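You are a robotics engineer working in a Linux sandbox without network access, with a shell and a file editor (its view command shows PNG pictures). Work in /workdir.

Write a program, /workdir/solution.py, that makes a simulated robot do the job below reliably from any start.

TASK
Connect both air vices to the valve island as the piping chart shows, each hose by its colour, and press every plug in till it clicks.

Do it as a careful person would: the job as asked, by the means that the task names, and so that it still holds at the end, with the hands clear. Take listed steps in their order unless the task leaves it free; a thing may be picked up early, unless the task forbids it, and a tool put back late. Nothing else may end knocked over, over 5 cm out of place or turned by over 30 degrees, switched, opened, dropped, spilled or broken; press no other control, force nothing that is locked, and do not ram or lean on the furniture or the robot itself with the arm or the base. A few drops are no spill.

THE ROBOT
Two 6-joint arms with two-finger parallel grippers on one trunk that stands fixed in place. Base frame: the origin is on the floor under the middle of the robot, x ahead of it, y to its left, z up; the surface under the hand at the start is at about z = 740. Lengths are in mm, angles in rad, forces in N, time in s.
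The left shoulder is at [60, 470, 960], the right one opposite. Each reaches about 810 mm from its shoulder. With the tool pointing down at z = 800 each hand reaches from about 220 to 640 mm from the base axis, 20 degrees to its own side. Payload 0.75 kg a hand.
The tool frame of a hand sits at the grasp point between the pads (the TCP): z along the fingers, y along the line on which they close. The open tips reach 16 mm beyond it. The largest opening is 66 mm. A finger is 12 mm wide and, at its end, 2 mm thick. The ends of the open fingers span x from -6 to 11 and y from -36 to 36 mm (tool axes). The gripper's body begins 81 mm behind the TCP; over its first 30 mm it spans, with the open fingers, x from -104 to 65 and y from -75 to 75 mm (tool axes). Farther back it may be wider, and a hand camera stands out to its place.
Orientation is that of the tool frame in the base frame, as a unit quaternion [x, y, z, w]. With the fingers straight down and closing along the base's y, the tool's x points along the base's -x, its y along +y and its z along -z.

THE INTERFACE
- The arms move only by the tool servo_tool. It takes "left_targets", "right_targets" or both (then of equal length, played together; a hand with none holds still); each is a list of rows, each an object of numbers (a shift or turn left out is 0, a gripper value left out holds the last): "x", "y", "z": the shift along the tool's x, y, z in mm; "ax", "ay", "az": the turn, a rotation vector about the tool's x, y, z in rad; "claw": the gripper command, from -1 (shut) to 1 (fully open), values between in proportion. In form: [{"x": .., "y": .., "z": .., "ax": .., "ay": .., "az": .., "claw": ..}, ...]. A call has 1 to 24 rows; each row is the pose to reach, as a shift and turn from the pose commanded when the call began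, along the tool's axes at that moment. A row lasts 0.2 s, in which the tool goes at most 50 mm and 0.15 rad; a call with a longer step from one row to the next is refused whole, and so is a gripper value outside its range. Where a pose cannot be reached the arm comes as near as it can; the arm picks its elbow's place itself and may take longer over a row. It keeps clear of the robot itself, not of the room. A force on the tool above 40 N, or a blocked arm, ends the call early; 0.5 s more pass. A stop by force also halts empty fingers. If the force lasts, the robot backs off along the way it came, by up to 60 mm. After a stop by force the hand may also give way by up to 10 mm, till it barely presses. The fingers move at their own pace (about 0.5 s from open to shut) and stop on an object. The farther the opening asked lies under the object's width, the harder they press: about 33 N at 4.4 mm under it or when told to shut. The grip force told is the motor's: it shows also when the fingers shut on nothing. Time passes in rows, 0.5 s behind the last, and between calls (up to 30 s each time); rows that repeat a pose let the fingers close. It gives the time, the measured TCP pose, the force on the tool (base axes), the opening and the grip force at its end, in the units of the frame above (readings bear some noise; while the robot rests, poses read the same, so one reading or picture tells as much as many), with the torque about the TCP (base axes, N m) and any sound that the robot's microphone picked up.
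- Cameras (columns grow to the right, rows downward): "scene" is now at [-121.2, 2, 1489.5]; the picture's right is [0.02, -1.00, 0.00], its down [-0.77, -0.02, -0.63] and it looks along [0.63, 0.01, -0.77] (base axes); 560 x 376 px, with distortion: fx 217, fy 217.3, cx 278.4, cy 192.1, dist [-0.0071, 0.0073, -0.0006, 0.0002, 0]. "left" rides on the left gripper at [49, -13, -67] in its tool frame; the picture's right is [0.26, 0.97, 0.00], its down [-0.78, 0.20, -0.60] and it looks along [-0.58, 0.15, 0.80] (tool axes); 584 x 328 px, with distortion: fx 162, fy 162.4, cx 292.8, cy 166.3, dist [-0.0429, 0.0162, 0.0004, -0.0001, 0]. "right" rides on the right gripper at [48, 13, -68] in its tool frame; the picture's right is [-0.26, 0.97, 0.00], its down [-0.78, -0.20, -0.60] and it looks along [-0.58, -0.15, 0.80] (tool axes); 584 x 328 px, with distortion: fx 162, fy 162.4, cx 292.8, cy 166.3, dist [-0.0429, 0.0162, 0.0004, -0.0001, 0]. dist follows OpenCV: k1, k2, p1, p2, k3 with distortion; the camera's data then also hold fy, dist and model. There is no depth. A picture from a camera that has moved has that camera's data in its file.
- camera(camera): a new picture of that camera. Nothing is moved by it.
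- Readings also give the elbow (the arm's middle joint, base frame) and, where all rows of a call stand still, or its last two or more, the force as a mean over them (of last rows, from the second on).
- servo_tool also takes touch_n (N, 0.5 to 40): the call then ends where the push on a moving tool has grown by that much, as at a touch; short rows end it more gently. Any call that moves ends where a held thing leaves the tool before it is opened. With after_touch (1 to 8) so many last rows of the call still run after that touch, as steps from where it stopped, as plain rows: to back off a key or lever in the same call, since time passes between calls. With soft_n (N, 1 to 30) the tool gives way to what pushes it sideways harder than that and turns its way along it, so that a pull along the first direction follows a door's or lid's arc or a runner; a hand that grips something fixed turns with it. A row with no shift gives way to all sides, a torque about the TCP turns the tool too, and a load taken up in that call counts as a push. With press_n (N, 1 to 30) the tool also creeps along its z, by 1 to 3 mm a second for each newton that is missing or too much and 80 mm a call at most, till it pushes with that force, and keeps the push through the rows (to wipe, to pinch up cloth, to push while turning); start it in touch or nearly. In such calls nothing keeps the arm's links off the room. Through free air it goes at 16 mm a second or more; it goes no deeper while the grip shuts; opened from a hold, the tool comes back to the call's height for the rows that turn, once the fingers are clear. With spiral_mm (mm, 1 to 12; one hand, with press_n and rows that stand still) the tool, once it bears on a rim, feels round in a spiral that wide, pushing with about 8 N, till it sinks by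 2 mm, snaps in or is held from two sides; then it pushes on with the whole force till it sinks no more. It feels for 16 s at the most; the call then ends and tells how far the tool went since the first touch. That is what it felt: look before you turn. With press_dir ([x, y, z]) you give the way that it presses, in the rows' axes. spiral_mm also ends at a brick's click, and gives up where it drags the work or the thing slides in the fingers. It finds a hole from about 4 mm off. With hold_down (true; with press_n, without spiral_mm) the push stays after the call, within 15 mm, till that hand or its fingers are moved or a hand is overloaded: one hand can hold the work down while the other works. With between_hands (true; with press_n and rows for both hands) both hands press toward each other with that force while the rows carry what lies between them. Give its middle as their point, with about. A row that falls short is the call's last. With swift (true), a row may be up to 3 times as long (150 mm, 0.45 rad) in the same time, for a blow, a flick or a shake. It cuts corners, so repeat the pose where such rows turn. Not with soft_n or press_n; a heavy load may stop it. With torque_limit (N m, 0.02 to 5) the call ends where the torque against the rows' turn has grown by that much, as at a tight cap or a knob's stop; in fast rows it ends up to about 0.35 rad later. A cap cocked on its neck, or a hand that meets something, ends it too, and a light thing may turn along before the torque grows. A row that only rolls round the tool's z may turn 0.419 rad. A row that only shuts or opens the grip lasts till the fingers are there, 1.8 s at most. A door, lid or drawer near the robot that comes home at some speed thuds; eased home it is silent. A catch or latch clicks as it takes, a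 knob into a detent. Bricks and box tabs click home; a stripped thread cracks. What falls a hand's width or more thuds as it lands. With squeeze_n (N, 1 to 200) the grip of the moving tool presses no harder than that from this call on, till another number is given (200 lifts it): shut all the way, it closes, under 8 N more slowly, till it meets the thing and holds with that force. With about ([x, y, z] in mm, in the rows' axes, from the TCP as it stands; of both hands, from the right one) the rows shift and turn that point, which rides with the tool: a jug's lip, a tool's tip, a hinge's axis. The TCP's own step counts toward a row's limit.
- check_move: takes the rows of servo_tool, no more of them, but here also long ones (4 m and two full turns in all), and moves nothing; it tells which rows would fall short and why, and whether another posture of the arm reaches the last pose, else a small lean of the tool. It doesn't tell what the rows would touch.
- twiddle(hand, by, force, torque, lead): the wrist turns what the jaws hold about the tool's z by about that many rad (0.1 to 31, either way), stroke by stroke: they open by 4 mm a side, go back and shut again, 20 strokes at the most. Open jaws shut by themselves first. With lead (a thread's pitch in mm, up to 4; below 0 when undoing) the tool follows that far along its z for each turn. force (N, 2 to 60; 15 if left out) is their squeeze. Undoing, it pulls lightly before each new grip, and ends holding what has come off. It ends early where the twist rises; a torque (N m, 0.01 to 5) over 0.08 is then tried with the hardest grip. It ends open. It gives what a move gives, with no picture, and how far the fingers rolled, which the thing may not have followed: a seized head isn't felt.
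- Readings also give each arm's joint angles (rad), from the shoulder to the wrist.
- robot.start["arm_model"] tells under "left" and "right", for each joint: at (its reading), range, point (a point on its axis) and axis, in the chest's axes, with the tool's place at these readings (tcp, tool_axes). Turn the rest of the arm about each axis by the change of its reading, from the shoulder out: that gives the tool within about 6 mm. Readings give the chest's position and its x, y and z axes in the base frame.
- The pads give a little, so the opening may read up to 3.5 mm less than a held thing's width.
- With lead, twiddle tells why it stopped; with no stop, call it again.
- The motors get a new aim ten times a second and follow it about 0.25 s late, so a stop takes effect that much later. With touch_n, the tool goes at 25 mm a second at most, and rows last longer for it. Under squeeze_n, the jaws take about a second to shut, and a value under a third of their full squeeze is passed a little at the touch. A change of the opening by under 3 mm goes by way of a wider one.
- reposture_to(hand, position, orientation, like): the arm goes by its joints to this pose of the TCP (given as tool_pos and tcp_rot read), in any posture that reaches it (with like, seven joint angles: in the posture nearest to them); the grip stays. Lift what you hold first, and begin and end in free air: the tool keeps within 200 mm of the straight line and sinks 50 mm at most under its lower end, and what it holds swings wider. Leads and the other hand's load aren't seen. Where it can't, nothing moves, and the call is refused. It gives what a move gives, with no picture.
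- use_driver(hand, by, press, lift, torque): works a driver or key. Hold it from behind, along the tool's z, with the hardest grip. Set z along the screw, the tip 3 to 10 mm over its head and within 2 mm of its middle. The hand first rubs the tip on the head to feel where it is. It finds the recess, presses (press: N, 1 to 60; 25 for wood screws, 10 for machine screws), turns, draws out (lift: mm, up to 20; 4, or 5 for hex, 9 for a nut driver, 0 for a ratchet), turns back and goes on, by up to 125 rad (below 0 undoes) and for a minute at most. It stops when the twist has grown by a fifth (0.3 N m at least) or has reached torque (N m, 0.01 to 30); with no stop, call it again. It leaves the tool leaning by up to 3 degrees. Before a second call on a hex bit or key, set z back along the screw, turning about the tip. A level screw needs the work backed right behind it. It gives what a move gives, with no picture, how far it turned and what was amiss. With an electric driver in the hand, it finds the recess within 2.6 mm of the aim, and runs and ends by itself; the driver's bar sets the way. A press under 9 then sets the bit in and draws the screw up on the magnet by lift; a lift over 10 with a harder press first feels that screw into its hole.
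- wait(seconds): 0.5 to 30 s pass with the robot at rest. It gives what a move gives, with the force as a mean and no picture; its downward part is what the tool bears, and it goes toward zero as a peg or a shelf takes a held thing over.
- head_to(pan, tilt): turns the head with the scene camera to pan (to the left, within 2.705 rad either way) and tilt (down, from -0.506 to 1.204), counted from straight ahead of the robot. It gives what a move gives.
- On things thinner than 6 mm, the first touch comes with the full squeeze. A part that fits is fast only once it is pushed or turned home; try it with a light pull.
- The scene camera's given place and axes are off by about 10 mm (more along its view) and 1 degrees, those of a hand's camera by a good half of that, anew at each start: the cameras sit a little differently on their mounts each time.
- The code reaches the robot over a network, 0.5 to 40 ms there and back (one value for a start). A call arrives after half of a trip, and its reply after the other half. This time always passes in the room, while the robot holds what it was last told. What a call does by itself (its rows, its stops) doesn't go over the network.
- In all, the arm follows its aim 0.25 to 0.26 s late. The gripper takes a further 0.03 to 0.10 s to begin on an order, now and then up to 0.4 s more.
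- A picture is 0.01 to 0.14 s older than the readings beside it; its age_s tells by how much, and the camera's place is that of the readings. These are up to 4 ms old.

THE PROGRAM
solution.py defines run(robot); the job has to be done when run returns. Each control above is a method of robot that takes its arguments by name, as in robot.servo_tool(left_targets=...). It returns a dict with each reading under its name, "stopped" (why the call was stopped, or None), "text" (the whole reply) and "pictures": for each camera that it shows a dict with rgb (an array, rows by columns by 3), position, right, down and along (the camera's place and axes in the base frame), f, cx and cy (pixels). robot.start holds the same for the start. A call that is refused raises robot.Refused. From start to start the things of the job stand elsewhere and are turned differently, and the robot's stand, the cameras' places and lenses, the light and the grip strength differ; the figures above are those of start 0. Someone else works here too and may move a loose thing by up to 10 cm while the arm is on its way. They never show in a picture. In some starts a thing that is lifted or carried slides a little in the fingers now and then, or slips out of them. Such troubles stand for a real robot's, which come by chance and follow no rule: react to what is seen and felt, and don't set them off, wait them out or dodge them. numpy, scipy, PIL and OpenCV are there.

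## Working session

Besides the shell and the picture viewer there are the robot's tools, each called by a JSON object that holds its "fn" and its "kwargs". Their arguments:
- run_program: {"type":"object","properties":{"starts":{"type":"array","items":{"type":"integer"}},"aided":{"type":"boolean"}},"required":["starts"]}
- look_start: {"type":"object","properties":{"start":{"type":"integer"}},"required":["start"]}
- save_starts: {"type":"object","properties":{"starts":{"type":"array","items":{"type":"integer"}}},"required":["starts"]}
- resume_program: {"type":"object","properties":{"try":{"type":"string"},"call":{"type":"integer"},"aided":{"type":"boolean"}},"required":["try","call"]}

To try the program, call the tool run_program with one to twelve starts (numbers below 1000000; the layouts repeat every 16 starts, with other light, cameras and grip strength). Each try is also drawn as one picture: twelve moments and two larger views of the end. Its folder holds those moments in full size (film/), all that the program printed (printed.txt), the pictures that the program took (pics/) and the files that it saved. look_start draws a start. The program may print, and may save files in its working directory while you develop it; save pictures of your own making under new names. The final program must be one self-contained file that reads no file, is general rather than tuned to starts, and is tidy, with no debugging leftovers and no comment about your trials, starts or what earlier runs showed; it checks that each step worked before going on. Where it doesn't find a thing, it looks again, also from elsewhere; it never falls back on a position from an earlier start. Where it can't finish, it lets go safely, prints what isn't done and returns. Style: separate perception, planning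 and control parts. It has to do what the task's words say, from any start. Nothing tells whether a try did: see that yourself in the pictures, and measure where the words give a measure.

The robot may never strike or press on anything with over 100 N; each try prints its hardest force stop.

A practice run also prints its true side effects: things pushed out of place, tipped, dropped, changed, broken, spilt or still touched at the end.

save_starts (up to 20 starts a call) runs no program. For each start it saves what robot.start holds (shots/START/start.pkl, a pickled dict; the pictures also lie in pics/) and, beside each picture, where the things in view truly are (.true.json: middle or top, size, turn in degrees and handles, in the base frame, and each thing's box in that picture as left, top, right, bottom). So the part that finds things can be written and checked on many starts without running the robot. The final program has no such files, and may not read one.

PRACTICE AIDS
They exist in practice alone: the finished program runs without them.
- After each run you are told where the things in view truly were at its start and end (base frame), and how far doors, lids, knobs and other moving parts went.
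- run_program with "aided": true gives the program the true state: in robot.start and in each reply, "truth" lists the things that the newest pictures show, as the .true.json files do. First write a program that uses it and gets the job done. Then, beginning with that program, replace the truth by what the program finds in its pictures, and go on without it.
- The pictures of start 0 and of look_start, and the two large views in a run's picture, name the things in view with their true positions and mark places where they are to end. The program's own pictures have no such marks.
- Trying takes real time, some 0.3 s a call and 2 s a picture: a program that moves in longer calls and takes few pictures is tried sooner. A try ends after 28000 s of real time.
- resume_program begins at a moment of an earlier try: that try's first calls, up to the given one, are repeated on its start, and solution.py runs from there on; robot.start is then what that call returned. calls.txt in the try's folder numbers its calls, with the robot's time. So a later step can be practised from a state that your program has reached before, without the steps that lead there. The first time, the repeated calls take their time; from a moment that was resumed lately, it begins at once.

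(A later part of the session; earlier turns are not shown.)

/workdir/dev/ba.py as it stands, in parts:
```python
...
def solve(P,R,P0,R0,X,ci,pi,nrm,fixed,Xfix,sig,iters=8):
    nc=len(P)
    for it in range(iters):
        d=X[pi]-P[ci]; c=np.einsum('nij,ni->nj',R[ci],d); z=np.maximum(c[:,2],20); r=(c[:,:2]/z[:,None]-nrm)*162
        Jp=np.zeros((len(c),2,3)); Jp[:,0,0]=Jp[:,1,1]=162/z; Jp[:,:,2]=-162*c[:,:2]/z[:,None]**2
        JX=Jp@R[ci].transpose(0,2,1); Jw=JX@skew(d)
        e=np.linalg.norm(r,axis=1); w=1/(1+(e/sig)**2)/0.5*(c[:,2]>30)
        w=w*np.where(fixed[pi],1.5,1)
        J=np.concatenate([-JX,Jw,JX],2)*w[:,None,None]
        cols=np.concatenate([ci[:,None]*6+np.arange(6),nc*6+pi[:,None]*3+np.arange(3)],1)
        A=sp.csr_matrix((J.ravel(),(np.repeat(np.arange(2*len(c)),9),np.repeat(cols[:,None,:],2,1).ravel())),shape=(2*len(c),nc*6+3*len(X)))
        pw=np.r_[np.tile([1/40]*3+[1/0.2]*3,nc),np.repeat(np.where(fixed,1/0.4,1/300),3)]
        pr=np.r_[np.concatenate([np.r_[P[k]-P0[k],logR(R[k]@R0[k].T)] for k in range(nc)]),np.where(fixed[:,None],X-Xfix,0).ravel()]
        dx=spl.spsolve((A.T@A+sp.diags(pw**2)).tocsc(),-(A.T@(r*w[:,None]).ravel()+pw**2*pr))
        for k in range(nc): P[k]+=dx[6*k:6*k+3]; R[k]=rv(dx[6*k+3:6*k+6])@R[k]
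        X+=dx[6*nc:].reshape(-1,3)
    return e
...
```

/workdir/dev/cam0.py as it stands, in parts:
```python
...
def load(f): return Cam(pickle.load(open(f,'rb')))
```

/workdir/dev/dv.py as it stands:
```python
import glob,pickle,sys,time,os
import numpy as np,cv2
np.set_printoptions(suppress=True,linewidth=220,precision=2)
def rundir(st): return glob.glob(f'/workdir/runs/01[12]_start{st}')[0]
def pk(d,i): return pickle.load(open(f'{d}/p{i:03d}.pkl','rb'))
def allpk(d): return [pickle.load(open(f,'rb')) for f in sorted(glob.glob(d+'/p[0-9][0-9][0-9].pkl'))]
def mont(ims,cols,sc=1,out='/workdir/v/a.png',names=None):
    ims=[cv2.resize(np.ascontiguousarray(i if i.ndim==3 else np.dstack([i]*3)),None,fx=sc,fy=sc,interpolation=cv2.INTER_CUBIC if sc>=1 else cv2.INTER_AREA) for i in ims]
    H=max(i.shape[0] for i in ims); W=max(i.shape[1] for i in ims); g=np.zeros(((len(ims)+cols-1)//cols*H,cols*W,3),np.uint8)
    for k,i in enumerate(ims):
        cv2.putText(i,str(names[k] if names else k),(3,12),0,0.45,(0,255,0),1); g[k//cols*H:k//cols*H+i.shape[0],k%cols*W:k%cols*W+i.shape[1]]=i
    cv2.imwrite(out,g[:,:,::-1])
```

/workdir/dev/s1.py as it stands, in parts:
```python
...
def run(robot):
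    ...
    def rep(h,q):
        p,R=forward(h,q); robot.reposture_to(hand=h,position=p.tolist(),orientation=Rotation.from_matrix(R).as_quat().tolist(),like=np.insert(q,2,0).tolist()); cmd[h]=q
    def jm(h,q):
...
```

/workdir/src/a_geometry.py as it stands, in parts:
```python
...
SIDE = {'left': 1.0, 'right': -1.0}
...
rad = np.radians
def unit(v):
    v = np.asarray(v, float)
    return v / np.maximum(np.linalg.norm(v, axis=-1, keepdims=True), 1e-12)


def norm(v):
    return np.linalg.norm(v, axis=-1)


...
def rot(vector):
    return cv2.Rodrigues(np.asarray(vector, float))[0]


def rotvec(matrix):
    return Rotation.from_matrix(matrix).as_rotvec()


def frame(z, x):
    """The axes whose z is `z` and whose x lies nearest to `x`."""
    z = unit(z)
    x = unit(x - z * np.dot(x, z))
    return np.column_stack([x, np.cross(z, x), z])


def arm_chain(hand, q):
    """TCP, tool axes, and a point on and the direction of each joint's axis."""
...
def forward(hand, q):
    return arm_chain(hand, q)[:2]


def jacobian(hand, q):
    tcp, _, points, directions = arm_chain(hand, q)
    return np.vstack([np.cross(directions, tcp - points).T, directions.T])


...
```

View /workdir/v/a.png

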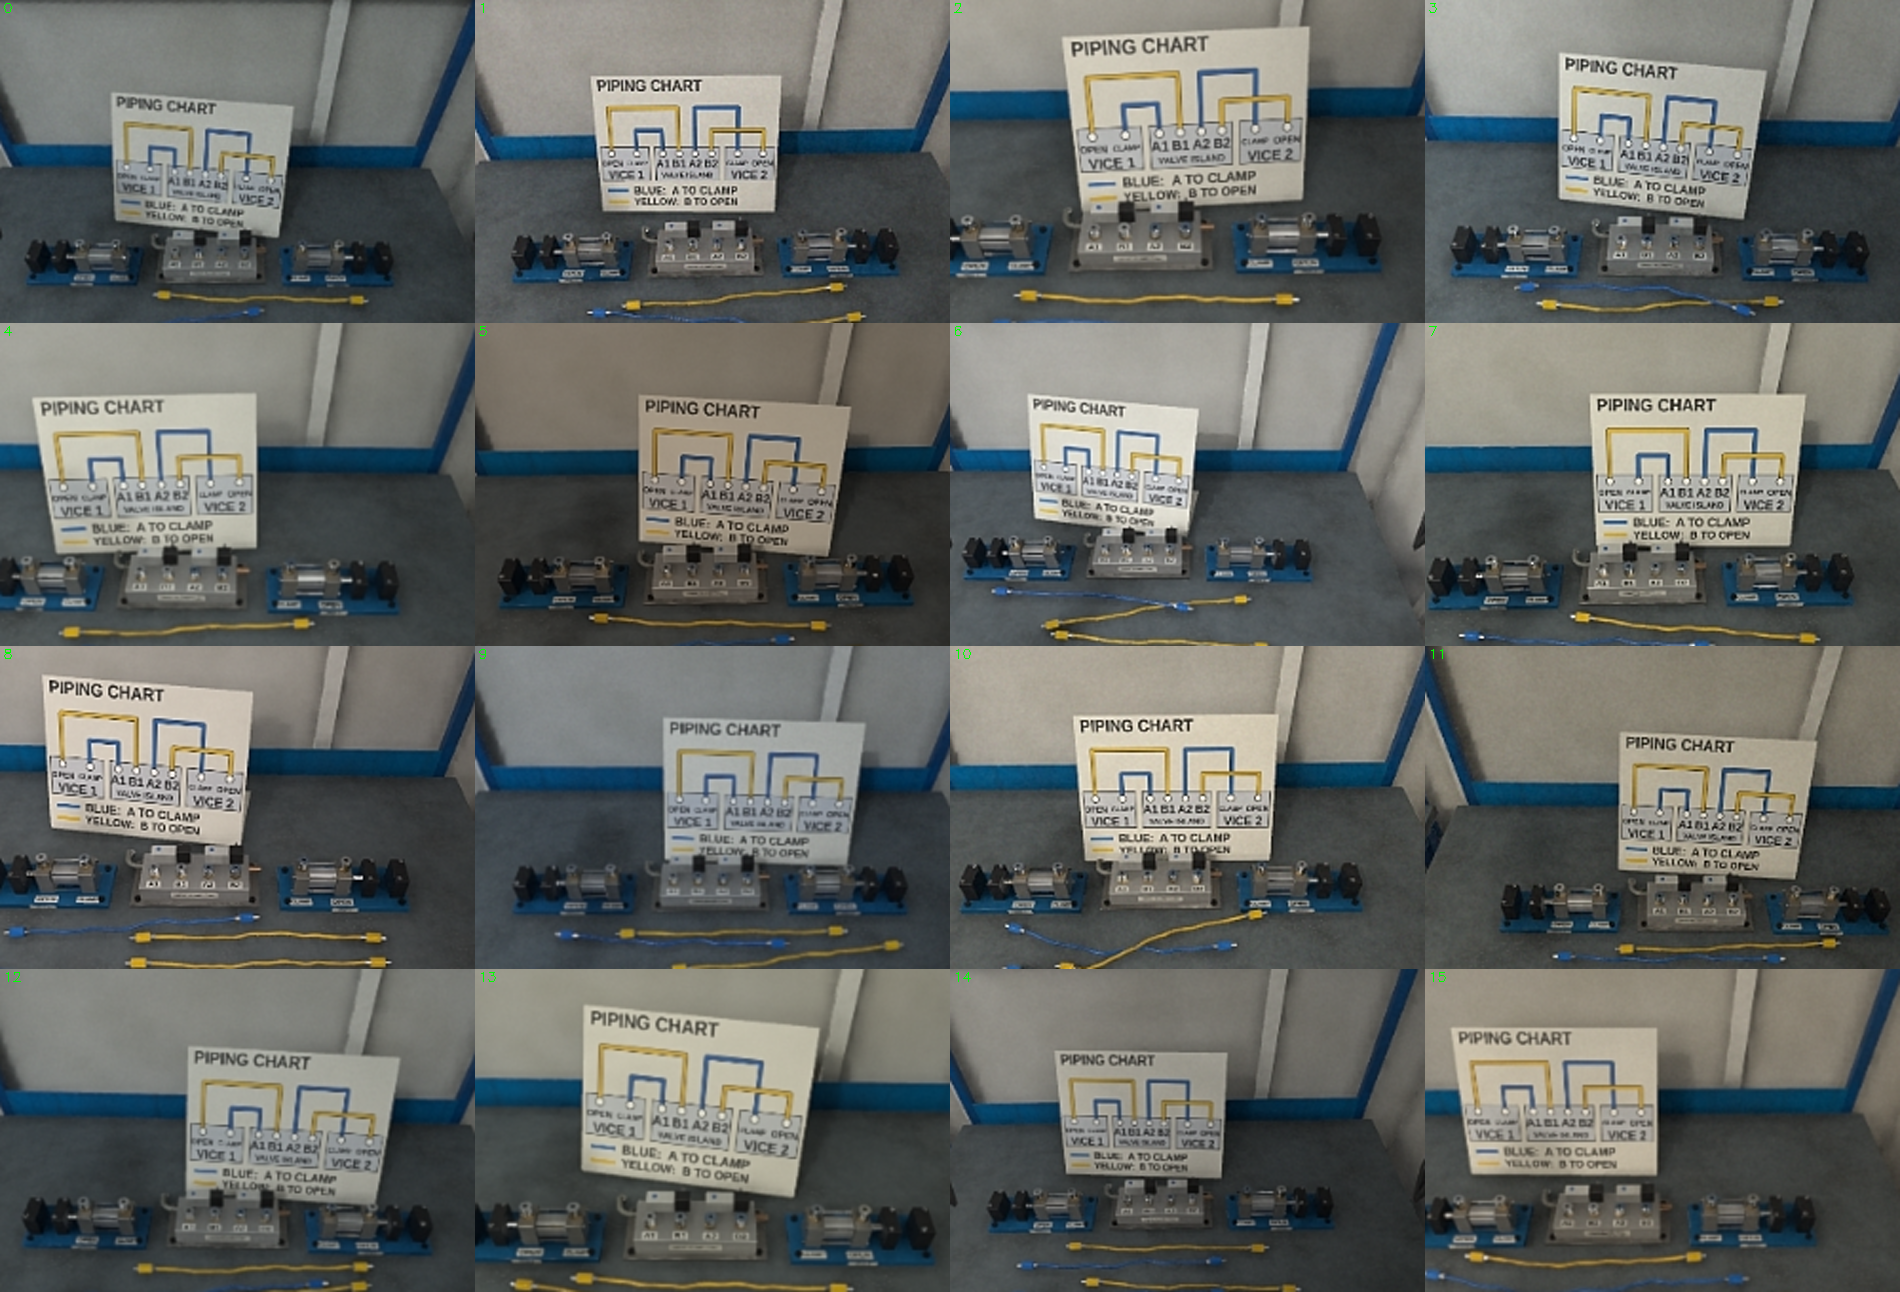

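```bash
cd /workdir/src && cat > b_camera.py <<'E'


# ======================================================================================
# Perception: cameras and their calibration
# ======================================================================================

@dataclass
class Mount:
    """How a camera truly sits: errors of the joint readings and its pose on the tool."""
    place: np.ndarray
    axes: np.ndarray
    offsets: np.ndarray = field(default_factory=lambda: np.zeros(6))


class View:
    """A picture together with the best known pose of its camera."""

    def __init__(self, name, picture, q=None, opening=None):
        self.name, self.q, self.opening = name, q, opening
        self.rgb = np.ascontiguousarray(picture['rgb'])
        self.size = np.array(self.rgb.shape[1::-1])
        self.focal = np.array([picture['f'], picture.get('fy', picture['f'])])
        self.centre = np.array([picture['cx'], picture['cy']])
        self.dist = np.array(picture.get('dist', np.zeros(5)), float)
        self.told_place = np.array(picture['position'], float)
        self.told_axes = frame(picture['along'], np.array(picture['right'], float))
        self.place, self.axes = self.told_place, self.told_axes
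        self.tool = None

    def told_mount(self):
        if self.q is None:
            return Mount(np.zeros(3), np.eye(3))
        tcp, axes = forward(self.name, self.q)
        return Mount(axes.T @ (self.told_place - tcp), axes.T @ self.told_axes)

    def locate(self, mount):
        """Set the camera's pose from the readings and the calibrated mount."""
        if self.q is None:
            self.tool = self.told_place, self.told_axes
        else:
            self.tool = forward(self.name, self.q + mount.offsets)
        self.place = self.tool[0] + self.tool[1] @ mount.place
        self.axes = self.tool[1] @ mount.axes
        return self

    def depth(self, points):
        return (points - self.place) @ self.axes[:, 2]

    def project(self, points):
        local = (points - self.place) @ self.axes
        xy = local[..., :2] / np.maximum(local[..., 2:], 1e-3)
        x, y = xy[..., 0], xy[..., 1]
        r2 = np.minimum(x * x + y * y, 9.0)
        k1, k2, p1, p2 = self.dist[:4]
        radial = 1 + k1 * r2 + k2 * r2 * r2
        bent = np.stack([x * radial + 2 * p1 * x * y + p2 * (r2 + 2 * x * x),
                         y * radial + p1 * (r2 + 2 * y * y) + 2 * p2 * x * y], -1)
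        return np.clip(bent * self.focal + self.centre, -1e4, 1e4)

    def normalised(self, pixels):
        matrix = np.array([[self.focal[0], 0, self.centre[0]], [0, self.focal[1], self.centre[1]], [0, 0, 1]])
        pixels = np.asarray(pixels, float).reshape(-1, 1, 2)
        return cv2.undistortPointsIter(pixels, matrix, self.dist, None, None, (3, 30, 1e-8)).reshape(-1, 2)

    def rays(self, pixels):
        xy = self.normalised(pixels)
        return unit(np.column_stack([xy, np.ones(len(xy))]) @ self.axes.T)

    def at_height(self, pixels, z):
        rays = self.rays(pixels)
        return self.place + rays * (z - self.place[2]) / np.minimum(rays[:, 2:], -1e-3)


def intersect(origins, directions):
    """The point nearest to several lines."""
    across = np.eye(3) - directions[:, :, None] * directions[:, None, :]
    return np.linalg.solve(across.sum(0) + 1e-9 * np.eye(3), np.einsum('nij,nj->i', across, origins))


def feature_tracks(views):
    """Features seen in three views or more, each a list of (view, normalised x, normalised y)."""
    sift = cv2.SIFT_create(contrastThreshold=0.02)
    found = []
    for view in views:
        grey = cv2.cvtColor(view.rgb, cv2.COLOR_RGB2GRAY).astype(np.float32)
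        grey = np.clip(grey * 235 / max(np.percentile(grey, 99), 60), 0, 255).astype(np.uint8)
        keys, codes = sift.detectAndCompute(grey, None)
        if len(keys) < 12:
            found.append(None)
            continue
        pixels = np.array([key.pt for key in keys]) - 0.25
        found.append((view.normalised(pixels), np.sqrt(codes / np.maximum(codes.sum(1, keepdims=True), 1e-6))))
    parent = {}

    def root(node):
        while parent.setdefault(node, node) != node:
            node = parent[node]
        return node

    for i, j in itertools.combinations([k for k, f in enumerate(found) if f is not None], 2):
        gap = np.sqrt(np.maximum(2 - 2 * found[i][1] @ found[j][1].T, 0))
        best = gap.argmin(1)
        nearest = np.partition(gap, 1, axis=1)
        first = np.flatnonzero((nearest[:, 0] < 0.8 * nearest[:, 1]) & (gap.argmin(0)[best] == np.arange(len(gap))))
        a, b = found[i][0][first], found[j][0][best[first]]
        moved = norm(a - b) > 0.03
        a, b = a[moved], b[moved]
        if len(a) < 10:
            continue
        _, fits = cv2.findEssentialMat(a, b, np.eye(3), cv2.RANSAC, 0.999, 0.007)
        if fits is None or fits.sum() < 10:
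            continue
        for u, v in zip(a[fits.ravel() > 0], b[fits.ravel() > 0]):
            parent[root((i, *u))] = root((j, *v))
    groups = {}
    for node in list(parent):
        groups.setdefault(root(node), []).append(node)
    tracks = []
    for group in groups.values():
        count = np.bincount([node[0] for node in group])
        group = [node for node in group if count[node[0]] == 1]
        if len(group) >= 3:
            tracks.append(group)
    return tracks


class Calibration:
    """Bundle adjustment of each camera's mount and joint offsets, and of the points seen.

    Every view also has a little slack of its own, for what the arm's model leaves out.
    """
    MOUNT_SPREAD = np.r_[[rad(2.5)] * 6, [5.0] * 3, [rad(0.6)] * 3]
    HEAD_SPREAD = np.r_[[1e-6] * 6, [20.0] * 3, [rad(2.0)] * 3]
    SLACK_SPREAD = np.r_[[0.7] * 3, [rad(0.12)] * 3]

    def __init__(self, views):
        self.views = views
        self.names = sorted({view.name for view in views})
        self.told = {name: next(v for v in views if v.name == name).told_mount() for name in self.names}
        self.spread = np.concatenate([self.MOUNT_SPREAD if name in SIDE else self.HEAD_SPREAD for name in self.names]
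                                     + [self.SLACK_SPREAD] * len(views))
        self.state = np.zeros(len(self.spread))
        self.points, self.heights, self.sightings = np.zeros((0, 3)), np.zeros(0), np.zeros((0, 4))
        self.misses = np.zeros(0)
        self._place_views()

    def mount(self, name):
        x = self.state[12 * self.names.index(name):][:12]
        return Mount(self.told[name].place + x[6:9], rot(x[9:12]) @ self.told[name].axes, x[:6].copy())

    def add(self, track, height=np.nan):
        """Take in one point's sightings; `height` is its z where the parts' make tells it."""
        seen = [self.views[int(k)] for k, _, _ in track]
        rays = unit([view.axes @ [x, y, 1] for view, (_, x, y) in zip(seen, track)])
        origins = np.array([view.place for view in seen])
        point = intersect(origins, rays)
        stray = np.median(norm(unit(point - origins) - rays))
        if stray < 0.16 and 700 < point[2] < 1100 and 150 < point[0] < 1100 and abs(point[1]) < 900:
            rows = [(k, len(self.points), x, y) for k, x, y in track]
            self.sightings = np.vstack([self.sightings, rows])
            self.points, self.heights = np.vstack([self.points, point]), np.append(self.heights, height)

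    def _place_views(self):
        """Pose all views; return how each one's shift and turn depend on the state."""
        mounts = {name: self.mount(name) for name in self.names}
        effect = np.zeros((len(self.views), 6, len(self.state)))
        for k, view in enumerate(self.views):
            view.locate(mounts[view.name])
            shared, own = 12 * self.names.index(view.name), 12 * len(self.names) + 6 * k
            if view.q is not None:
                _, _, points, directions = arm_chain(view.name, view.q + mounts[view.name].offsets)
                effect[k, :3, shared:shared + 6] = np.cross(directions, view.place - points).T
                effect[k, 3:, shared:shared + 6] = directions.T
            effect[k, :3, shared + 6:shared + 9] = effect[k, 3:, shared + 9:shared + 12] = view.tool[1]
            effect[k, :, own:own + 6] = np.eye(6)
            view.place = view.place + self.state[own:own + 3]
            view.axes = rot(self.state[own + 3:own + 6]) @ view.axes
        return effect.reshape(-1, len(self.state))

    def _step(self, tolerance):
        effect = self._place_views()
        k, n = self.sightings[:, 0].astype(int), self.sightings[:, 1].astype(int)
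        axes = np.array([view.axes for view in self.views])[k]
        arm = self.points[n] - np.array([view.place for view in self.views])[k]
        focal = np.array([view.focal[0] for view in self.views])[k]
        local = np.einsum('nij,ni->nj', axes, arm)
        depth = np.maximum(local[:, 2], 20)
        miss = (local[:, :2] / depth[:, None] - self.sightings[:, 2:]) * focal[:, None]
        self.misses = norm(miss)
        weight = 2 * (local[:, 2] > 30) / (1 + (self.misses / tolerance) ** 2)
        slope = np.zeros((len(k), 2, 3))
        slope[:, 0, 0] = slope[:, 1, 1] = 1
        slope[:, :, 2] = -local[:, :2] / depth[:, None]
        by_point = (slope * (weight * focal / depth)[:, None, None]) @ axes.transpose(0, 2, 1)
        by_view = np.concatenate([-by_point, np.cross(arm[:, None], -by_point)], 2)
        miss = miss * weight[:, None]

        count, known = len(self.views), np.isfinite(self.heights)
        point_normal = np.tile(np.eye(3) / 300 ** 2, (len(self.points), 1, 1))
        point_pull = np.zeros((len(self.points), 3))
        point_normal[known, 2, 2] += 4
        point_pull[known, 2] = 4 * (self.points[known, 2] - self.heights[known])
        view_normal, view_pull = np.zeros((count, 6, count, 6)), np.zeros((count, 6))
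        link = np.zeros((len(self.points), count, 6, 3))
        np.add.at(point_normal, n, by_point.transpose(0, 2, 1) @ by_point)
        np.add.at(point_pull, n, np.einsum('nij,ni->nj', by_point, miss))
        np.add.at(view_normal, (k, slice(None), k), by_view.transpose(0, 2, 1) @ by_view)
        np.add.at(view_pull, k, np.einsum('nij,ni->nj', by_view, miss))
        link[n, k] = by_view.transpose(0, 2, 1) @ by_point
        link = link.reshape(len(self.points), 6 * count, 3)
        point_inverse = np.linalg.inv(point_normal)
        through = link @ point_inverse
        normal = view_normal.reshape(6 * count, -1) - np.tensordot(through, link, axes=([0, 2], [0, 2]))
        pull = view_pull.ravel() - np.einsum('nij,nj->i', through, point_pull)
        change = -np.linalg.solve(effect.T @ normal @ effect + np.diag(self.spread ** -2),
                                  effect.T @ pull + self.state / self.spread ** 2)
        self.state += change
        self.points -= np.einsum('nij,nj->ni', point_inverse, point_pull + (effect @ change) @ link)

    def solve(self, tolerances):
        for tolerance in tolerances:
            for _ in range(5):
                self._step(tolerance)
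        self._place_views()

    def support(self, name):
        """How many sightings of this camera agree with the solution."""
        own = np.array([view.name == name for view in self.views])[self.sightings[:, 0].astype(int)]
        return int(np.sum(own & (self.misses < 1.0)))
E
cd /workdir; cat >> dev/dv.py <<'E'
def src(*names):
    return ''.join(open(f).read() for f in sorted(glob.glob('/workdir/src/*.py')) if not names or os.path.basename(f)[0] in names)
def motor(r,h):
    q=np.delete(np.array(r[h+'_joint angles']),2); p,R=forward(h,q); J=jacobian(h,q); w=np.array([1,1,1,100,100,100.])
    e=np.r_[np.array(r[h+'_tool_pos'])-p,rotvec(Rotation.from_quat(r[h+'_tcp_rot']).as_matrix()@R.T)]
    A=J*w[:,None]; return q+np.linalg.solve(A.T@A+200**2*np.eye(6),A.T@(e*w))
def mkview(d):
    h=d['cam']; v=View(h,d,motor(d['reading'],h),d['reading'][h+'_width']) if h in SIDE else View(h,d); v.d=d; return v
def plugsof(ds):
    P={}
    for d in ds:
        T=d['truth']; ends=[np.array(e) for t in T if 'air hose' in t['name'] for e in t['corners']]
        for t in T:
            if 'plug' in t['name'] and ends:
                c=np.array(t['centre']); e=min(ends,key=lambda e:abs(np.linalg.norm(e-c)-23))
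                if abs(np.linalg.norm(e-c)-23)<2.5: P[tuple(c)]=(t['name'].split()[0],c,(c-e)/np.linalg.norm(c-e))
    return list(P.values())
E
cat > dev/c1.py <<'E'
exec(open('/workdir/dev/dv.py').read()); exec(src('a','b'))
for st in map(int,sys.argv[1:]):
    t0=time.time(); views=[mkview(d) for d in allpk(rundir(st))]
    tr=feature_tracks(views); t1=time.time(); pickle.dump(tr,open(f'/tmp/tr{st}.pk','wb'))
    c=Calibration(views)
    for t in tr: c.add(t)
    c.solve((20,8,3,1.2)); 
    k=c.sightings[:,0].astype(int)
    print(st,len(tr),len(c.points),'t',round(t1-t0,1),round(time.time()-t1,1),np.percentile(c.misses,[50,75]),np.bincount(k[c.misses<1],minlength=25))
    for n in c.names:
        x=c.state[12*c.names.index(n):][:12]; print('   ',n,np.degrees(x[:6]),x[6:9],np.degrees(x[9:]))
E
python3 dev/c1.py $(seq 0 15)
```

```text
0 468 238 t 30.7 0.1 [0.27 0.61] [40 22 26 46 38 26 27 47 86 36 31 15 81  2 11 51  2  7 21  9 50 83 41  6 44]
    left [-0.07  0.3  -0.39 -0.12  0.2   4.29] [-11.4   -0.21   0.89] [-0.42 -0.32 -0.21]
    right [-0.16  0.19 -0.06  0.63 -0.87 -0.22] [-8.44  7.43  3.97] [-0.77 -0.39 -0.13]
    scene [0. 0. 0. 0. 0. 0.] [-10.48  16.46  15.96] [0.96 0.44 0.06]
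1 481 275 t 25.2 0.2 [0.28 0.57] [ 33  24  30  39  30  25  43  58  97  53  39  23 104   6   2  70  14   9  14  22  61  89  42   9  61]
    left [ 0.43  0.17 -0.25 -1.13 -1.52 -1.72] [ 0.8  -1.38 -3.02] [ 0.23 -0.18  0.11]
    right [-0.33 -0.01 -0.26  0.72 -0.77  4.7 ] [-0.94  5.57  0.11] [-0.02 -0.02  0.2 ]
    scene [0. 0. 0. 0. 0. 0.] [4.6  8.57 7.58] [ 0.02 -0.24  1.01]
2 502 275 t 27.6 0.2 [0.26 0.55] [ 67   8   4   8   3  14  39  23  69  84  32  14  79  12  12  39  12  16  64  52  69 114  47  17 108]
    left [ 0.54  0.37 -0.2  -4.02  2.83 -2.12] [-7.1  -7.84  6.75] [-0.64 -0.07  0.24]
    right [ 1.44  0.29 -0.14 -1.84 -1.2  -3.27] [-1.79  3.68 -1.05] [-0.44 -0.03 -0.24]
    scene [0. 0. 0. 0. 0. 0.] [16.26  1.42 -4.61] [-1.45 -0.23  0.07]
3 512 308 t 26.7 0.2 [0.28 0.67] [49 12 19 70 26 24 62 53 90 70 45 26 89 11  6 43  6 19 55 49 65 79 40 23 84]
    left [ 0.48  0.47  0.21  0.54 -3.28  0.96] [ 1.7  -3.22  4.11] [-0.29 -0.06 -0.02]
    right [-0.77  0.7  -0.18  0.12  0.21  0.34] [ 1.9   7.39 -0.89] [-0.   -0.04 -0.06]
    scene [0. 0. 0. 0. 0. 0.] [-17.57  -2.25  -3.68] [-0.93  0.83 -0.23]
4 595 389 t 23.7 0.2 [0.26 0.52] [ 64  68  93  94  54  43  93 121 131  65  29  26 170  21   4  89   6  15   3   6  65 116  61  11  81]
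    left [-0.3  -0.04  0.1   0.55  0.2  -1.57] [1.24 0.08 0.3 ] [ 0.88 -0.47  0.09]
    right [ 0.95  0.02  0.07 -2.44 -0.48  4.38] [-7.69  0.54  5.42] [-0.26 -0.82  0.22]
    scene [0. 0. 0. 0. 0. 0.] [ 0.96 -3.41  6.2 ] [ 0.3  -0.49 -0.94]
5 520 315 t 21.9 0.2 [0.27 0.58] [ 47  12   5  93  32  23  50  24  82  94  49  17 108  15   2  99  10  12  70  52  86  83  63  19 113]
    left [ 0.1  -0.05  0.25 -2.04  0.11 -0.44] [-0.92 -5.39  3.08] [-0.23 -0.93  0.09]
    right [-0.92 -0.23  0.12  4.1  -1.9   1.9 ] [ 2.02  8.56 -3.42] [-0.1  -0.34  0.01]
    scene [0. 0. 0. 0. 0. 0.] [-3.93 -0.46  5.02] [-0.18 -0.15 -0.01]
6 533 337 t 30.1 0.2 [0.27 0.51] [ 42  68  79  70  33  22  68  82 100  44  22  24 100  21  12  79   5  21   9  23  79  97  70  21  69]
    left [-0.74 -0.19 -0.1   1.74 -1.14 -1.38] [4.4  2.54 1.93] [ 0.02 -0.16  0.03]
    right [-0.55 -0.7   0.1   1.66 -1.43  2.13] [-4.05 -4.94  4.24] [-0.44 -0.09  0.17]
    scene [0. 0. 0. 0. 0. 0.] [ 3.26 13.01 -1.77] [-0.31  0.16 -0.33]
7 452 235 t 39.3 0.2 [0.25 0.54] [37 10  6 69  5 11 10 10 70 65 38  5 72 18 31 37  7 13 42 47 77 64 30  9 88]
    left [-0.44 -0.14  0.24  0.46  1.23  8.21] [-2.73  2.37  3.58] [ 0.15 -0.14 -0.49]
    right [ 0.6   0.17  0.09 -0.82 -0.43 -0.06] [-5.76 -5.49  3.58] [-0.14 -0.26  0.05]
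    scene [0. 0. 0. 0. 0. 0.] [25.09  6.8   3.73] [-0.   -0.05  0.02]
8 468 267 t 27.7 0.1 [0.26 0.61] [42 56 35 48 25 13 37 41 88 22 10 19 86 15  9 35  7 15 17 11 45 96 52 18 70]
    left [-0.99 -0.33  0.04  1.2   0.72 -3.37] [-1.68 -2.28  4.91] [-0.2  -0.25  0.23]
    right [-0.12  0.22 -0.69  1.56 -1.29 -1.94] [-12.6    1.36   5.91] [ 0.39 -0.53 -0.17]
    scene [0. 0. 0. 0. 0. 0.] [4.75 4.92 4.31] [ 0.35  0.6  -0.99]
9 485 271 t 25.2 0.2 [0.27 0.65] [52 10  8 50 15 11 39 16 56 78 54 19 60 22 20 15 16 10 33 34 91 61 18 18 89]
    left [-0.14 -0.01  0.14  0.94  0.92  2.09] [-6.17 -1.92  1.6 ] [-0.35  0.07 -0.08]
    right [ 0.41 -0.29  0.62 -1.7   1.18 -2.02] [-6.14  1.76  5.79] [ 0.06  0.71 -0.16]
    scene [0. 0. 0. 0. 0. 0.] [-17.33  16.2   -5.77] [0.85 0.46 0.12]
10 538 335 t 15.9 0.2 [0.28 0.64] [ 38  17  14  65  27  16  65  39  90  82  39  25 107  10  11  27  18   9  54  37 106 108  57  11 126]
    left [-0.48  0.05 -0.06  2.36 -0.88  0.33] [2.1  0.38 0.04] [ 0.26 -0.54 -0.03]
    right [-0.19  0.09 -0.31 -0.09  0.87 -2.59] [-5.35 -4.58 12.61] [ 0.02  0.19 -0.11]
    scene [0. 0. 0. 0. 0. 0.] [-0.46  4.05 20.18] [ 0.13 -0.39  0.26]
11 473 287 t 41.1 0.2 [0.24 0.5 ] [ 30   6   7  85  12  14  10   2  53 116  69  12  71  27  51  27  11  31  66  80 108  75  27  19 109]
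    left [-0.52  0.72 -1.19  4.09 -0.33  2.07] [-11.78   4.35   3.69] [-0.02  0.17 -0.14]
    right [ 1.49  0.42  0.2  -7.14  1.55 -2.94] [-0.11  1.01  7.59] [ 0.15  0.04 -0.18]
    scene [0. 0. 0. 0. 0. 0.] [ 3.64 -5.69 -2.4 ] [-0.25  1.25  0.48]
12 439 252 t 25.8 0.2 [0.26 0.6 ] [ 44  11   1  59   9  11  26   5  55  76  41  13  84  11  20  41  12  17  51  55  75  66  29  20 106]
    left [ 0.44  0.5  -0.32  0.4  -0.93 -1.2 ] [ 4.22 -6.13 -0.25] [ 0.16 -0.08  0.13]
    right [ 1.01  0.86 -0.23 -4.6   0.47  2.4 ] [-3.01  2.95  5.52] [-0.09  0.15  0.09]
    scene [0. 0. 0. 0. 0. 0.] [ 10.1  -11.38   2.47] [-1.16  0.08 -0.93]
13 555 303 t 32.9 0.2 [0.28 0.61] [ 63  14  31  57  32  22  82  75  98  84  51  33 109   4   9  23   6  17  22  32  43  74  52  11  69]
    left [ 1.48 -0.1  -0.23 -1.93 -2.97 -2.52] [ 7.08 -2.15 -3.79] [0.98 0.26 0.15]
    right [-0.62  0.37 -0.83 -0.54  1.92 -0.84] [-6.71 -0.18  1.63] [ 0.41 -0.59 -0.07]
    scene [0. 0. 0. 0. 0. 0.] [ 0.89 -4.88 -2.62] [0.83 1.18 0.29]
14 495 269 t 35.6 0.2 [0.3  0.72] [ 41  44  52  44  20  15  26  48  97  29  25  16  75   8   4  29   9  19  28  29  36 105  63  15  65]
    left [-0.62 -0.26 -0.18  0.14 -0.67 -2.68] [-3.26  3.14  4.99] [-0.4  -0.13  0.13]
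    right [ 1.41 -0.07 -0.7  -2.47 -2.5   1.18] [-5.91  4.88 -2.22] [-0.15 -0.23 -0.01]
    scene [0. 0. 0. 0. 0. 0.] [15.95  9.68 -4.92] [ 0.09 -1.02 -0.01]
15 460 300 t 19.8 0.2 [0.25 0.52] [ 71  68  62  97  43  25  86 105 111  47  17  27 116   5   1  34   4   4   1   0  34  54  39   3  22]
    left [-0.58 -0.    0.13  0.73  2.83  0.59] [ 3.47 -5.79  0.64] [ 0.12 -0.07  0.02]
    right [ 1.13 -0.12  0.15 -2.18  1.   -1.84] [-6.75  0.49  4.41] [-0.41 -0.2  -0.13]
    scene [0. 0. 0. 0. 0. 0.] [ 3.32 22.46 -0.88] [ 0.11 -0.55 -0.12]
```

```bash
cd /workdir; cat > dev/c2.py <<'E'
exec(open('/workdir/dev/dv.py').read()); exec(src('a','b'))
ims=[]
for st in (0,3,10,12):
    views=[mkview(d) for d in allpk(rundir(st))]
    for h in SIDE:
        g=np.array([v.rgb for v in views if v.name==h]).astype(float)
        a=np.percentile(g,80,axis=0); ims.append(np.clip(a*1.8,0,255).astype(np.uint8)[100:])
mont(ims,2,1.6)
E
python3 dev/c2.py
```

```text
(no output)
```

View /workdir/v/a.png

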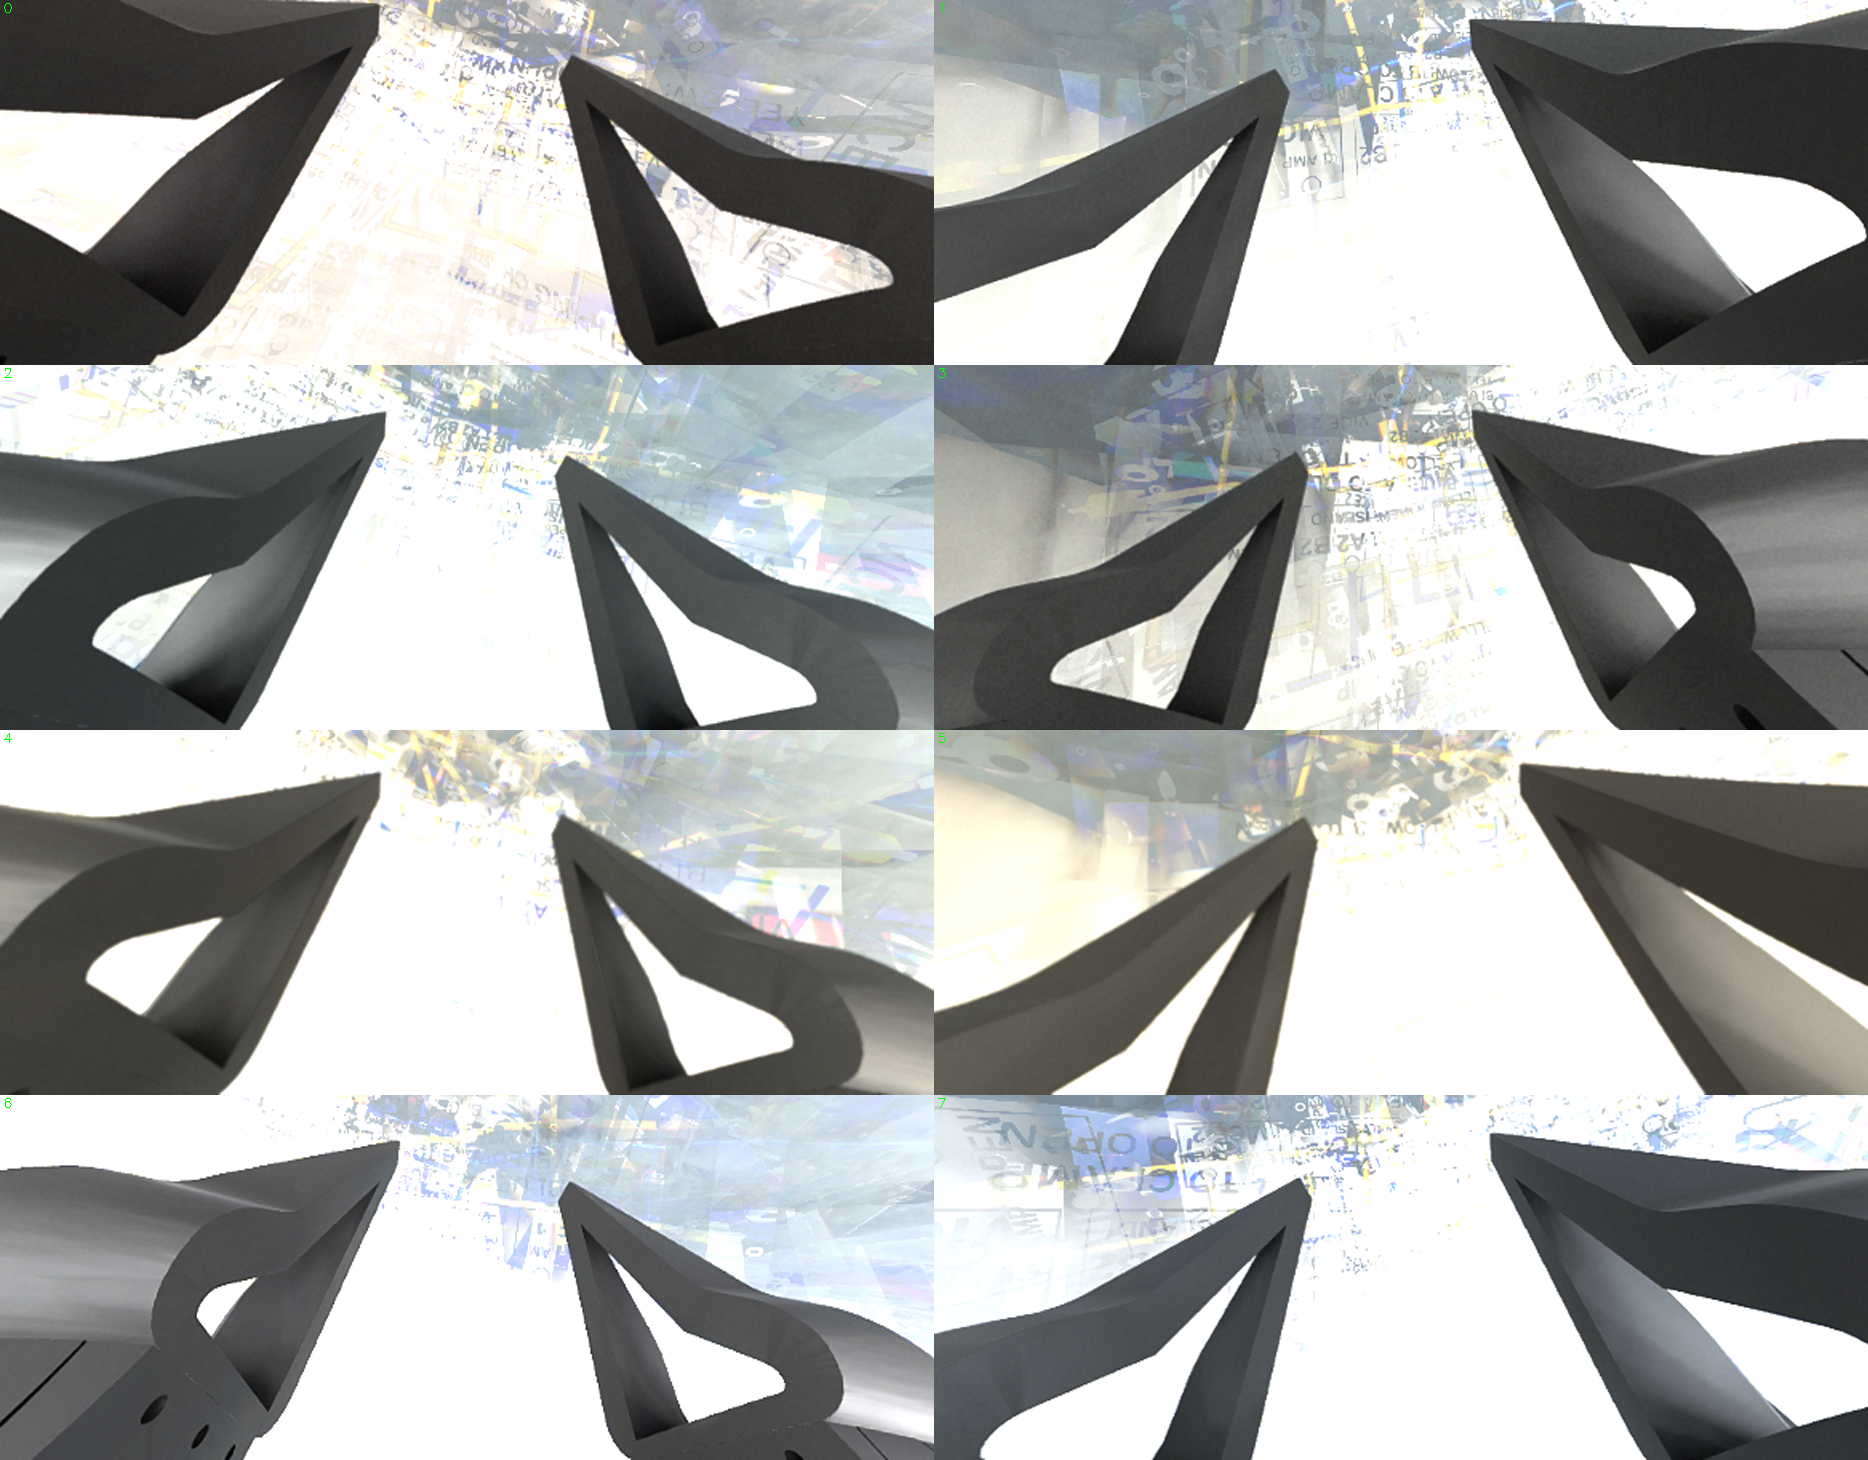

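```bash
cd /workdir; cat > dev/c3.py <<'E'
exec(open('/workdir/dev/dv.py').read()); exec(src('a','b'))
out={}
for st in range(16):
    views=[mkview(d) for d in allpk(rundir(st))]; c=Calibration(views)
    for t in pickle.load(open(f'/tmp/tr{st}.pk','rb')): c.add(t)
    c.solve((20,8,3,1.2))
    for h in SIDE:
        g=np.array([v.rgb.max(2) for v in views if v.name==h]).astype(np.float32)
        v=View(h,[v for v in views if v.name==h][0].d); m=c.mount(h); v.place,v.axes=m.place,m.axes
        out[st,h]=(v,np.sort(g,axis=0),[v.opening for v in views if v.name==h][0])
pickle.dump({k:(v.place,v.axes,g,w) for k,(v,g,w) in out.items()},open('/tmp/fing.pk','wb'))
ims=[]
for (st,h),(v,g,w) in out.items():
    a=np.clip(g[9]*1.6,0,255).astype(np.uint8); a=cv2.resize(np.dstack([a]*3),None,fx=3,fy=3,interpolation=cv2.INTER_CUBIC)
    for s in (1,-1):
        P=np.array([[-6,33*s,-30],[-6,33*s,16],[6,33*s,16],[6,35*s,16],[-6,35*s,16],[-6,33*s,16],[6,33*s,16],[6,33*s,-30]],float)
        cv2.polylines(a,[np.round(((v.project(P)+0.5)*3-0.5)*8).astype(np.int32)],False,(255,0,0),1,cv2.LINE_AA,3)
    if st<8: ims.append(a[270:600,600:1160]); 
    print(st,h,w,end='; ')
mont(ims,4,0.85)
E
python3 dev/c3.py
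```

```text
0 left 66.0; 0 right 66.0; 1 left 65.9; 1 right 65.9; 2 left 66.1; 2 right 66.1; 3 left 66.0; 3 right 66.0; 4 left 66.0; 4 right 66.0; 5 left 66.0; 5 right 66.0; 6 left 66.1; 6 right 66.1; 7 left 65.9; 7 right 65.9; 8 left 66.1; 8 right 66.1; 9 left 65.9; 9 right 65.9; 10 left 66.1; 10 right 66.1; 11 left 65.9; 11 right 65.9; 12 left 65.9; 12 right 65.9; 13 left 66.0; 13 right 66.0; 14 left 66.0; 14 right 66.0; 15 left 65.9; 15 right 65.9; 
```

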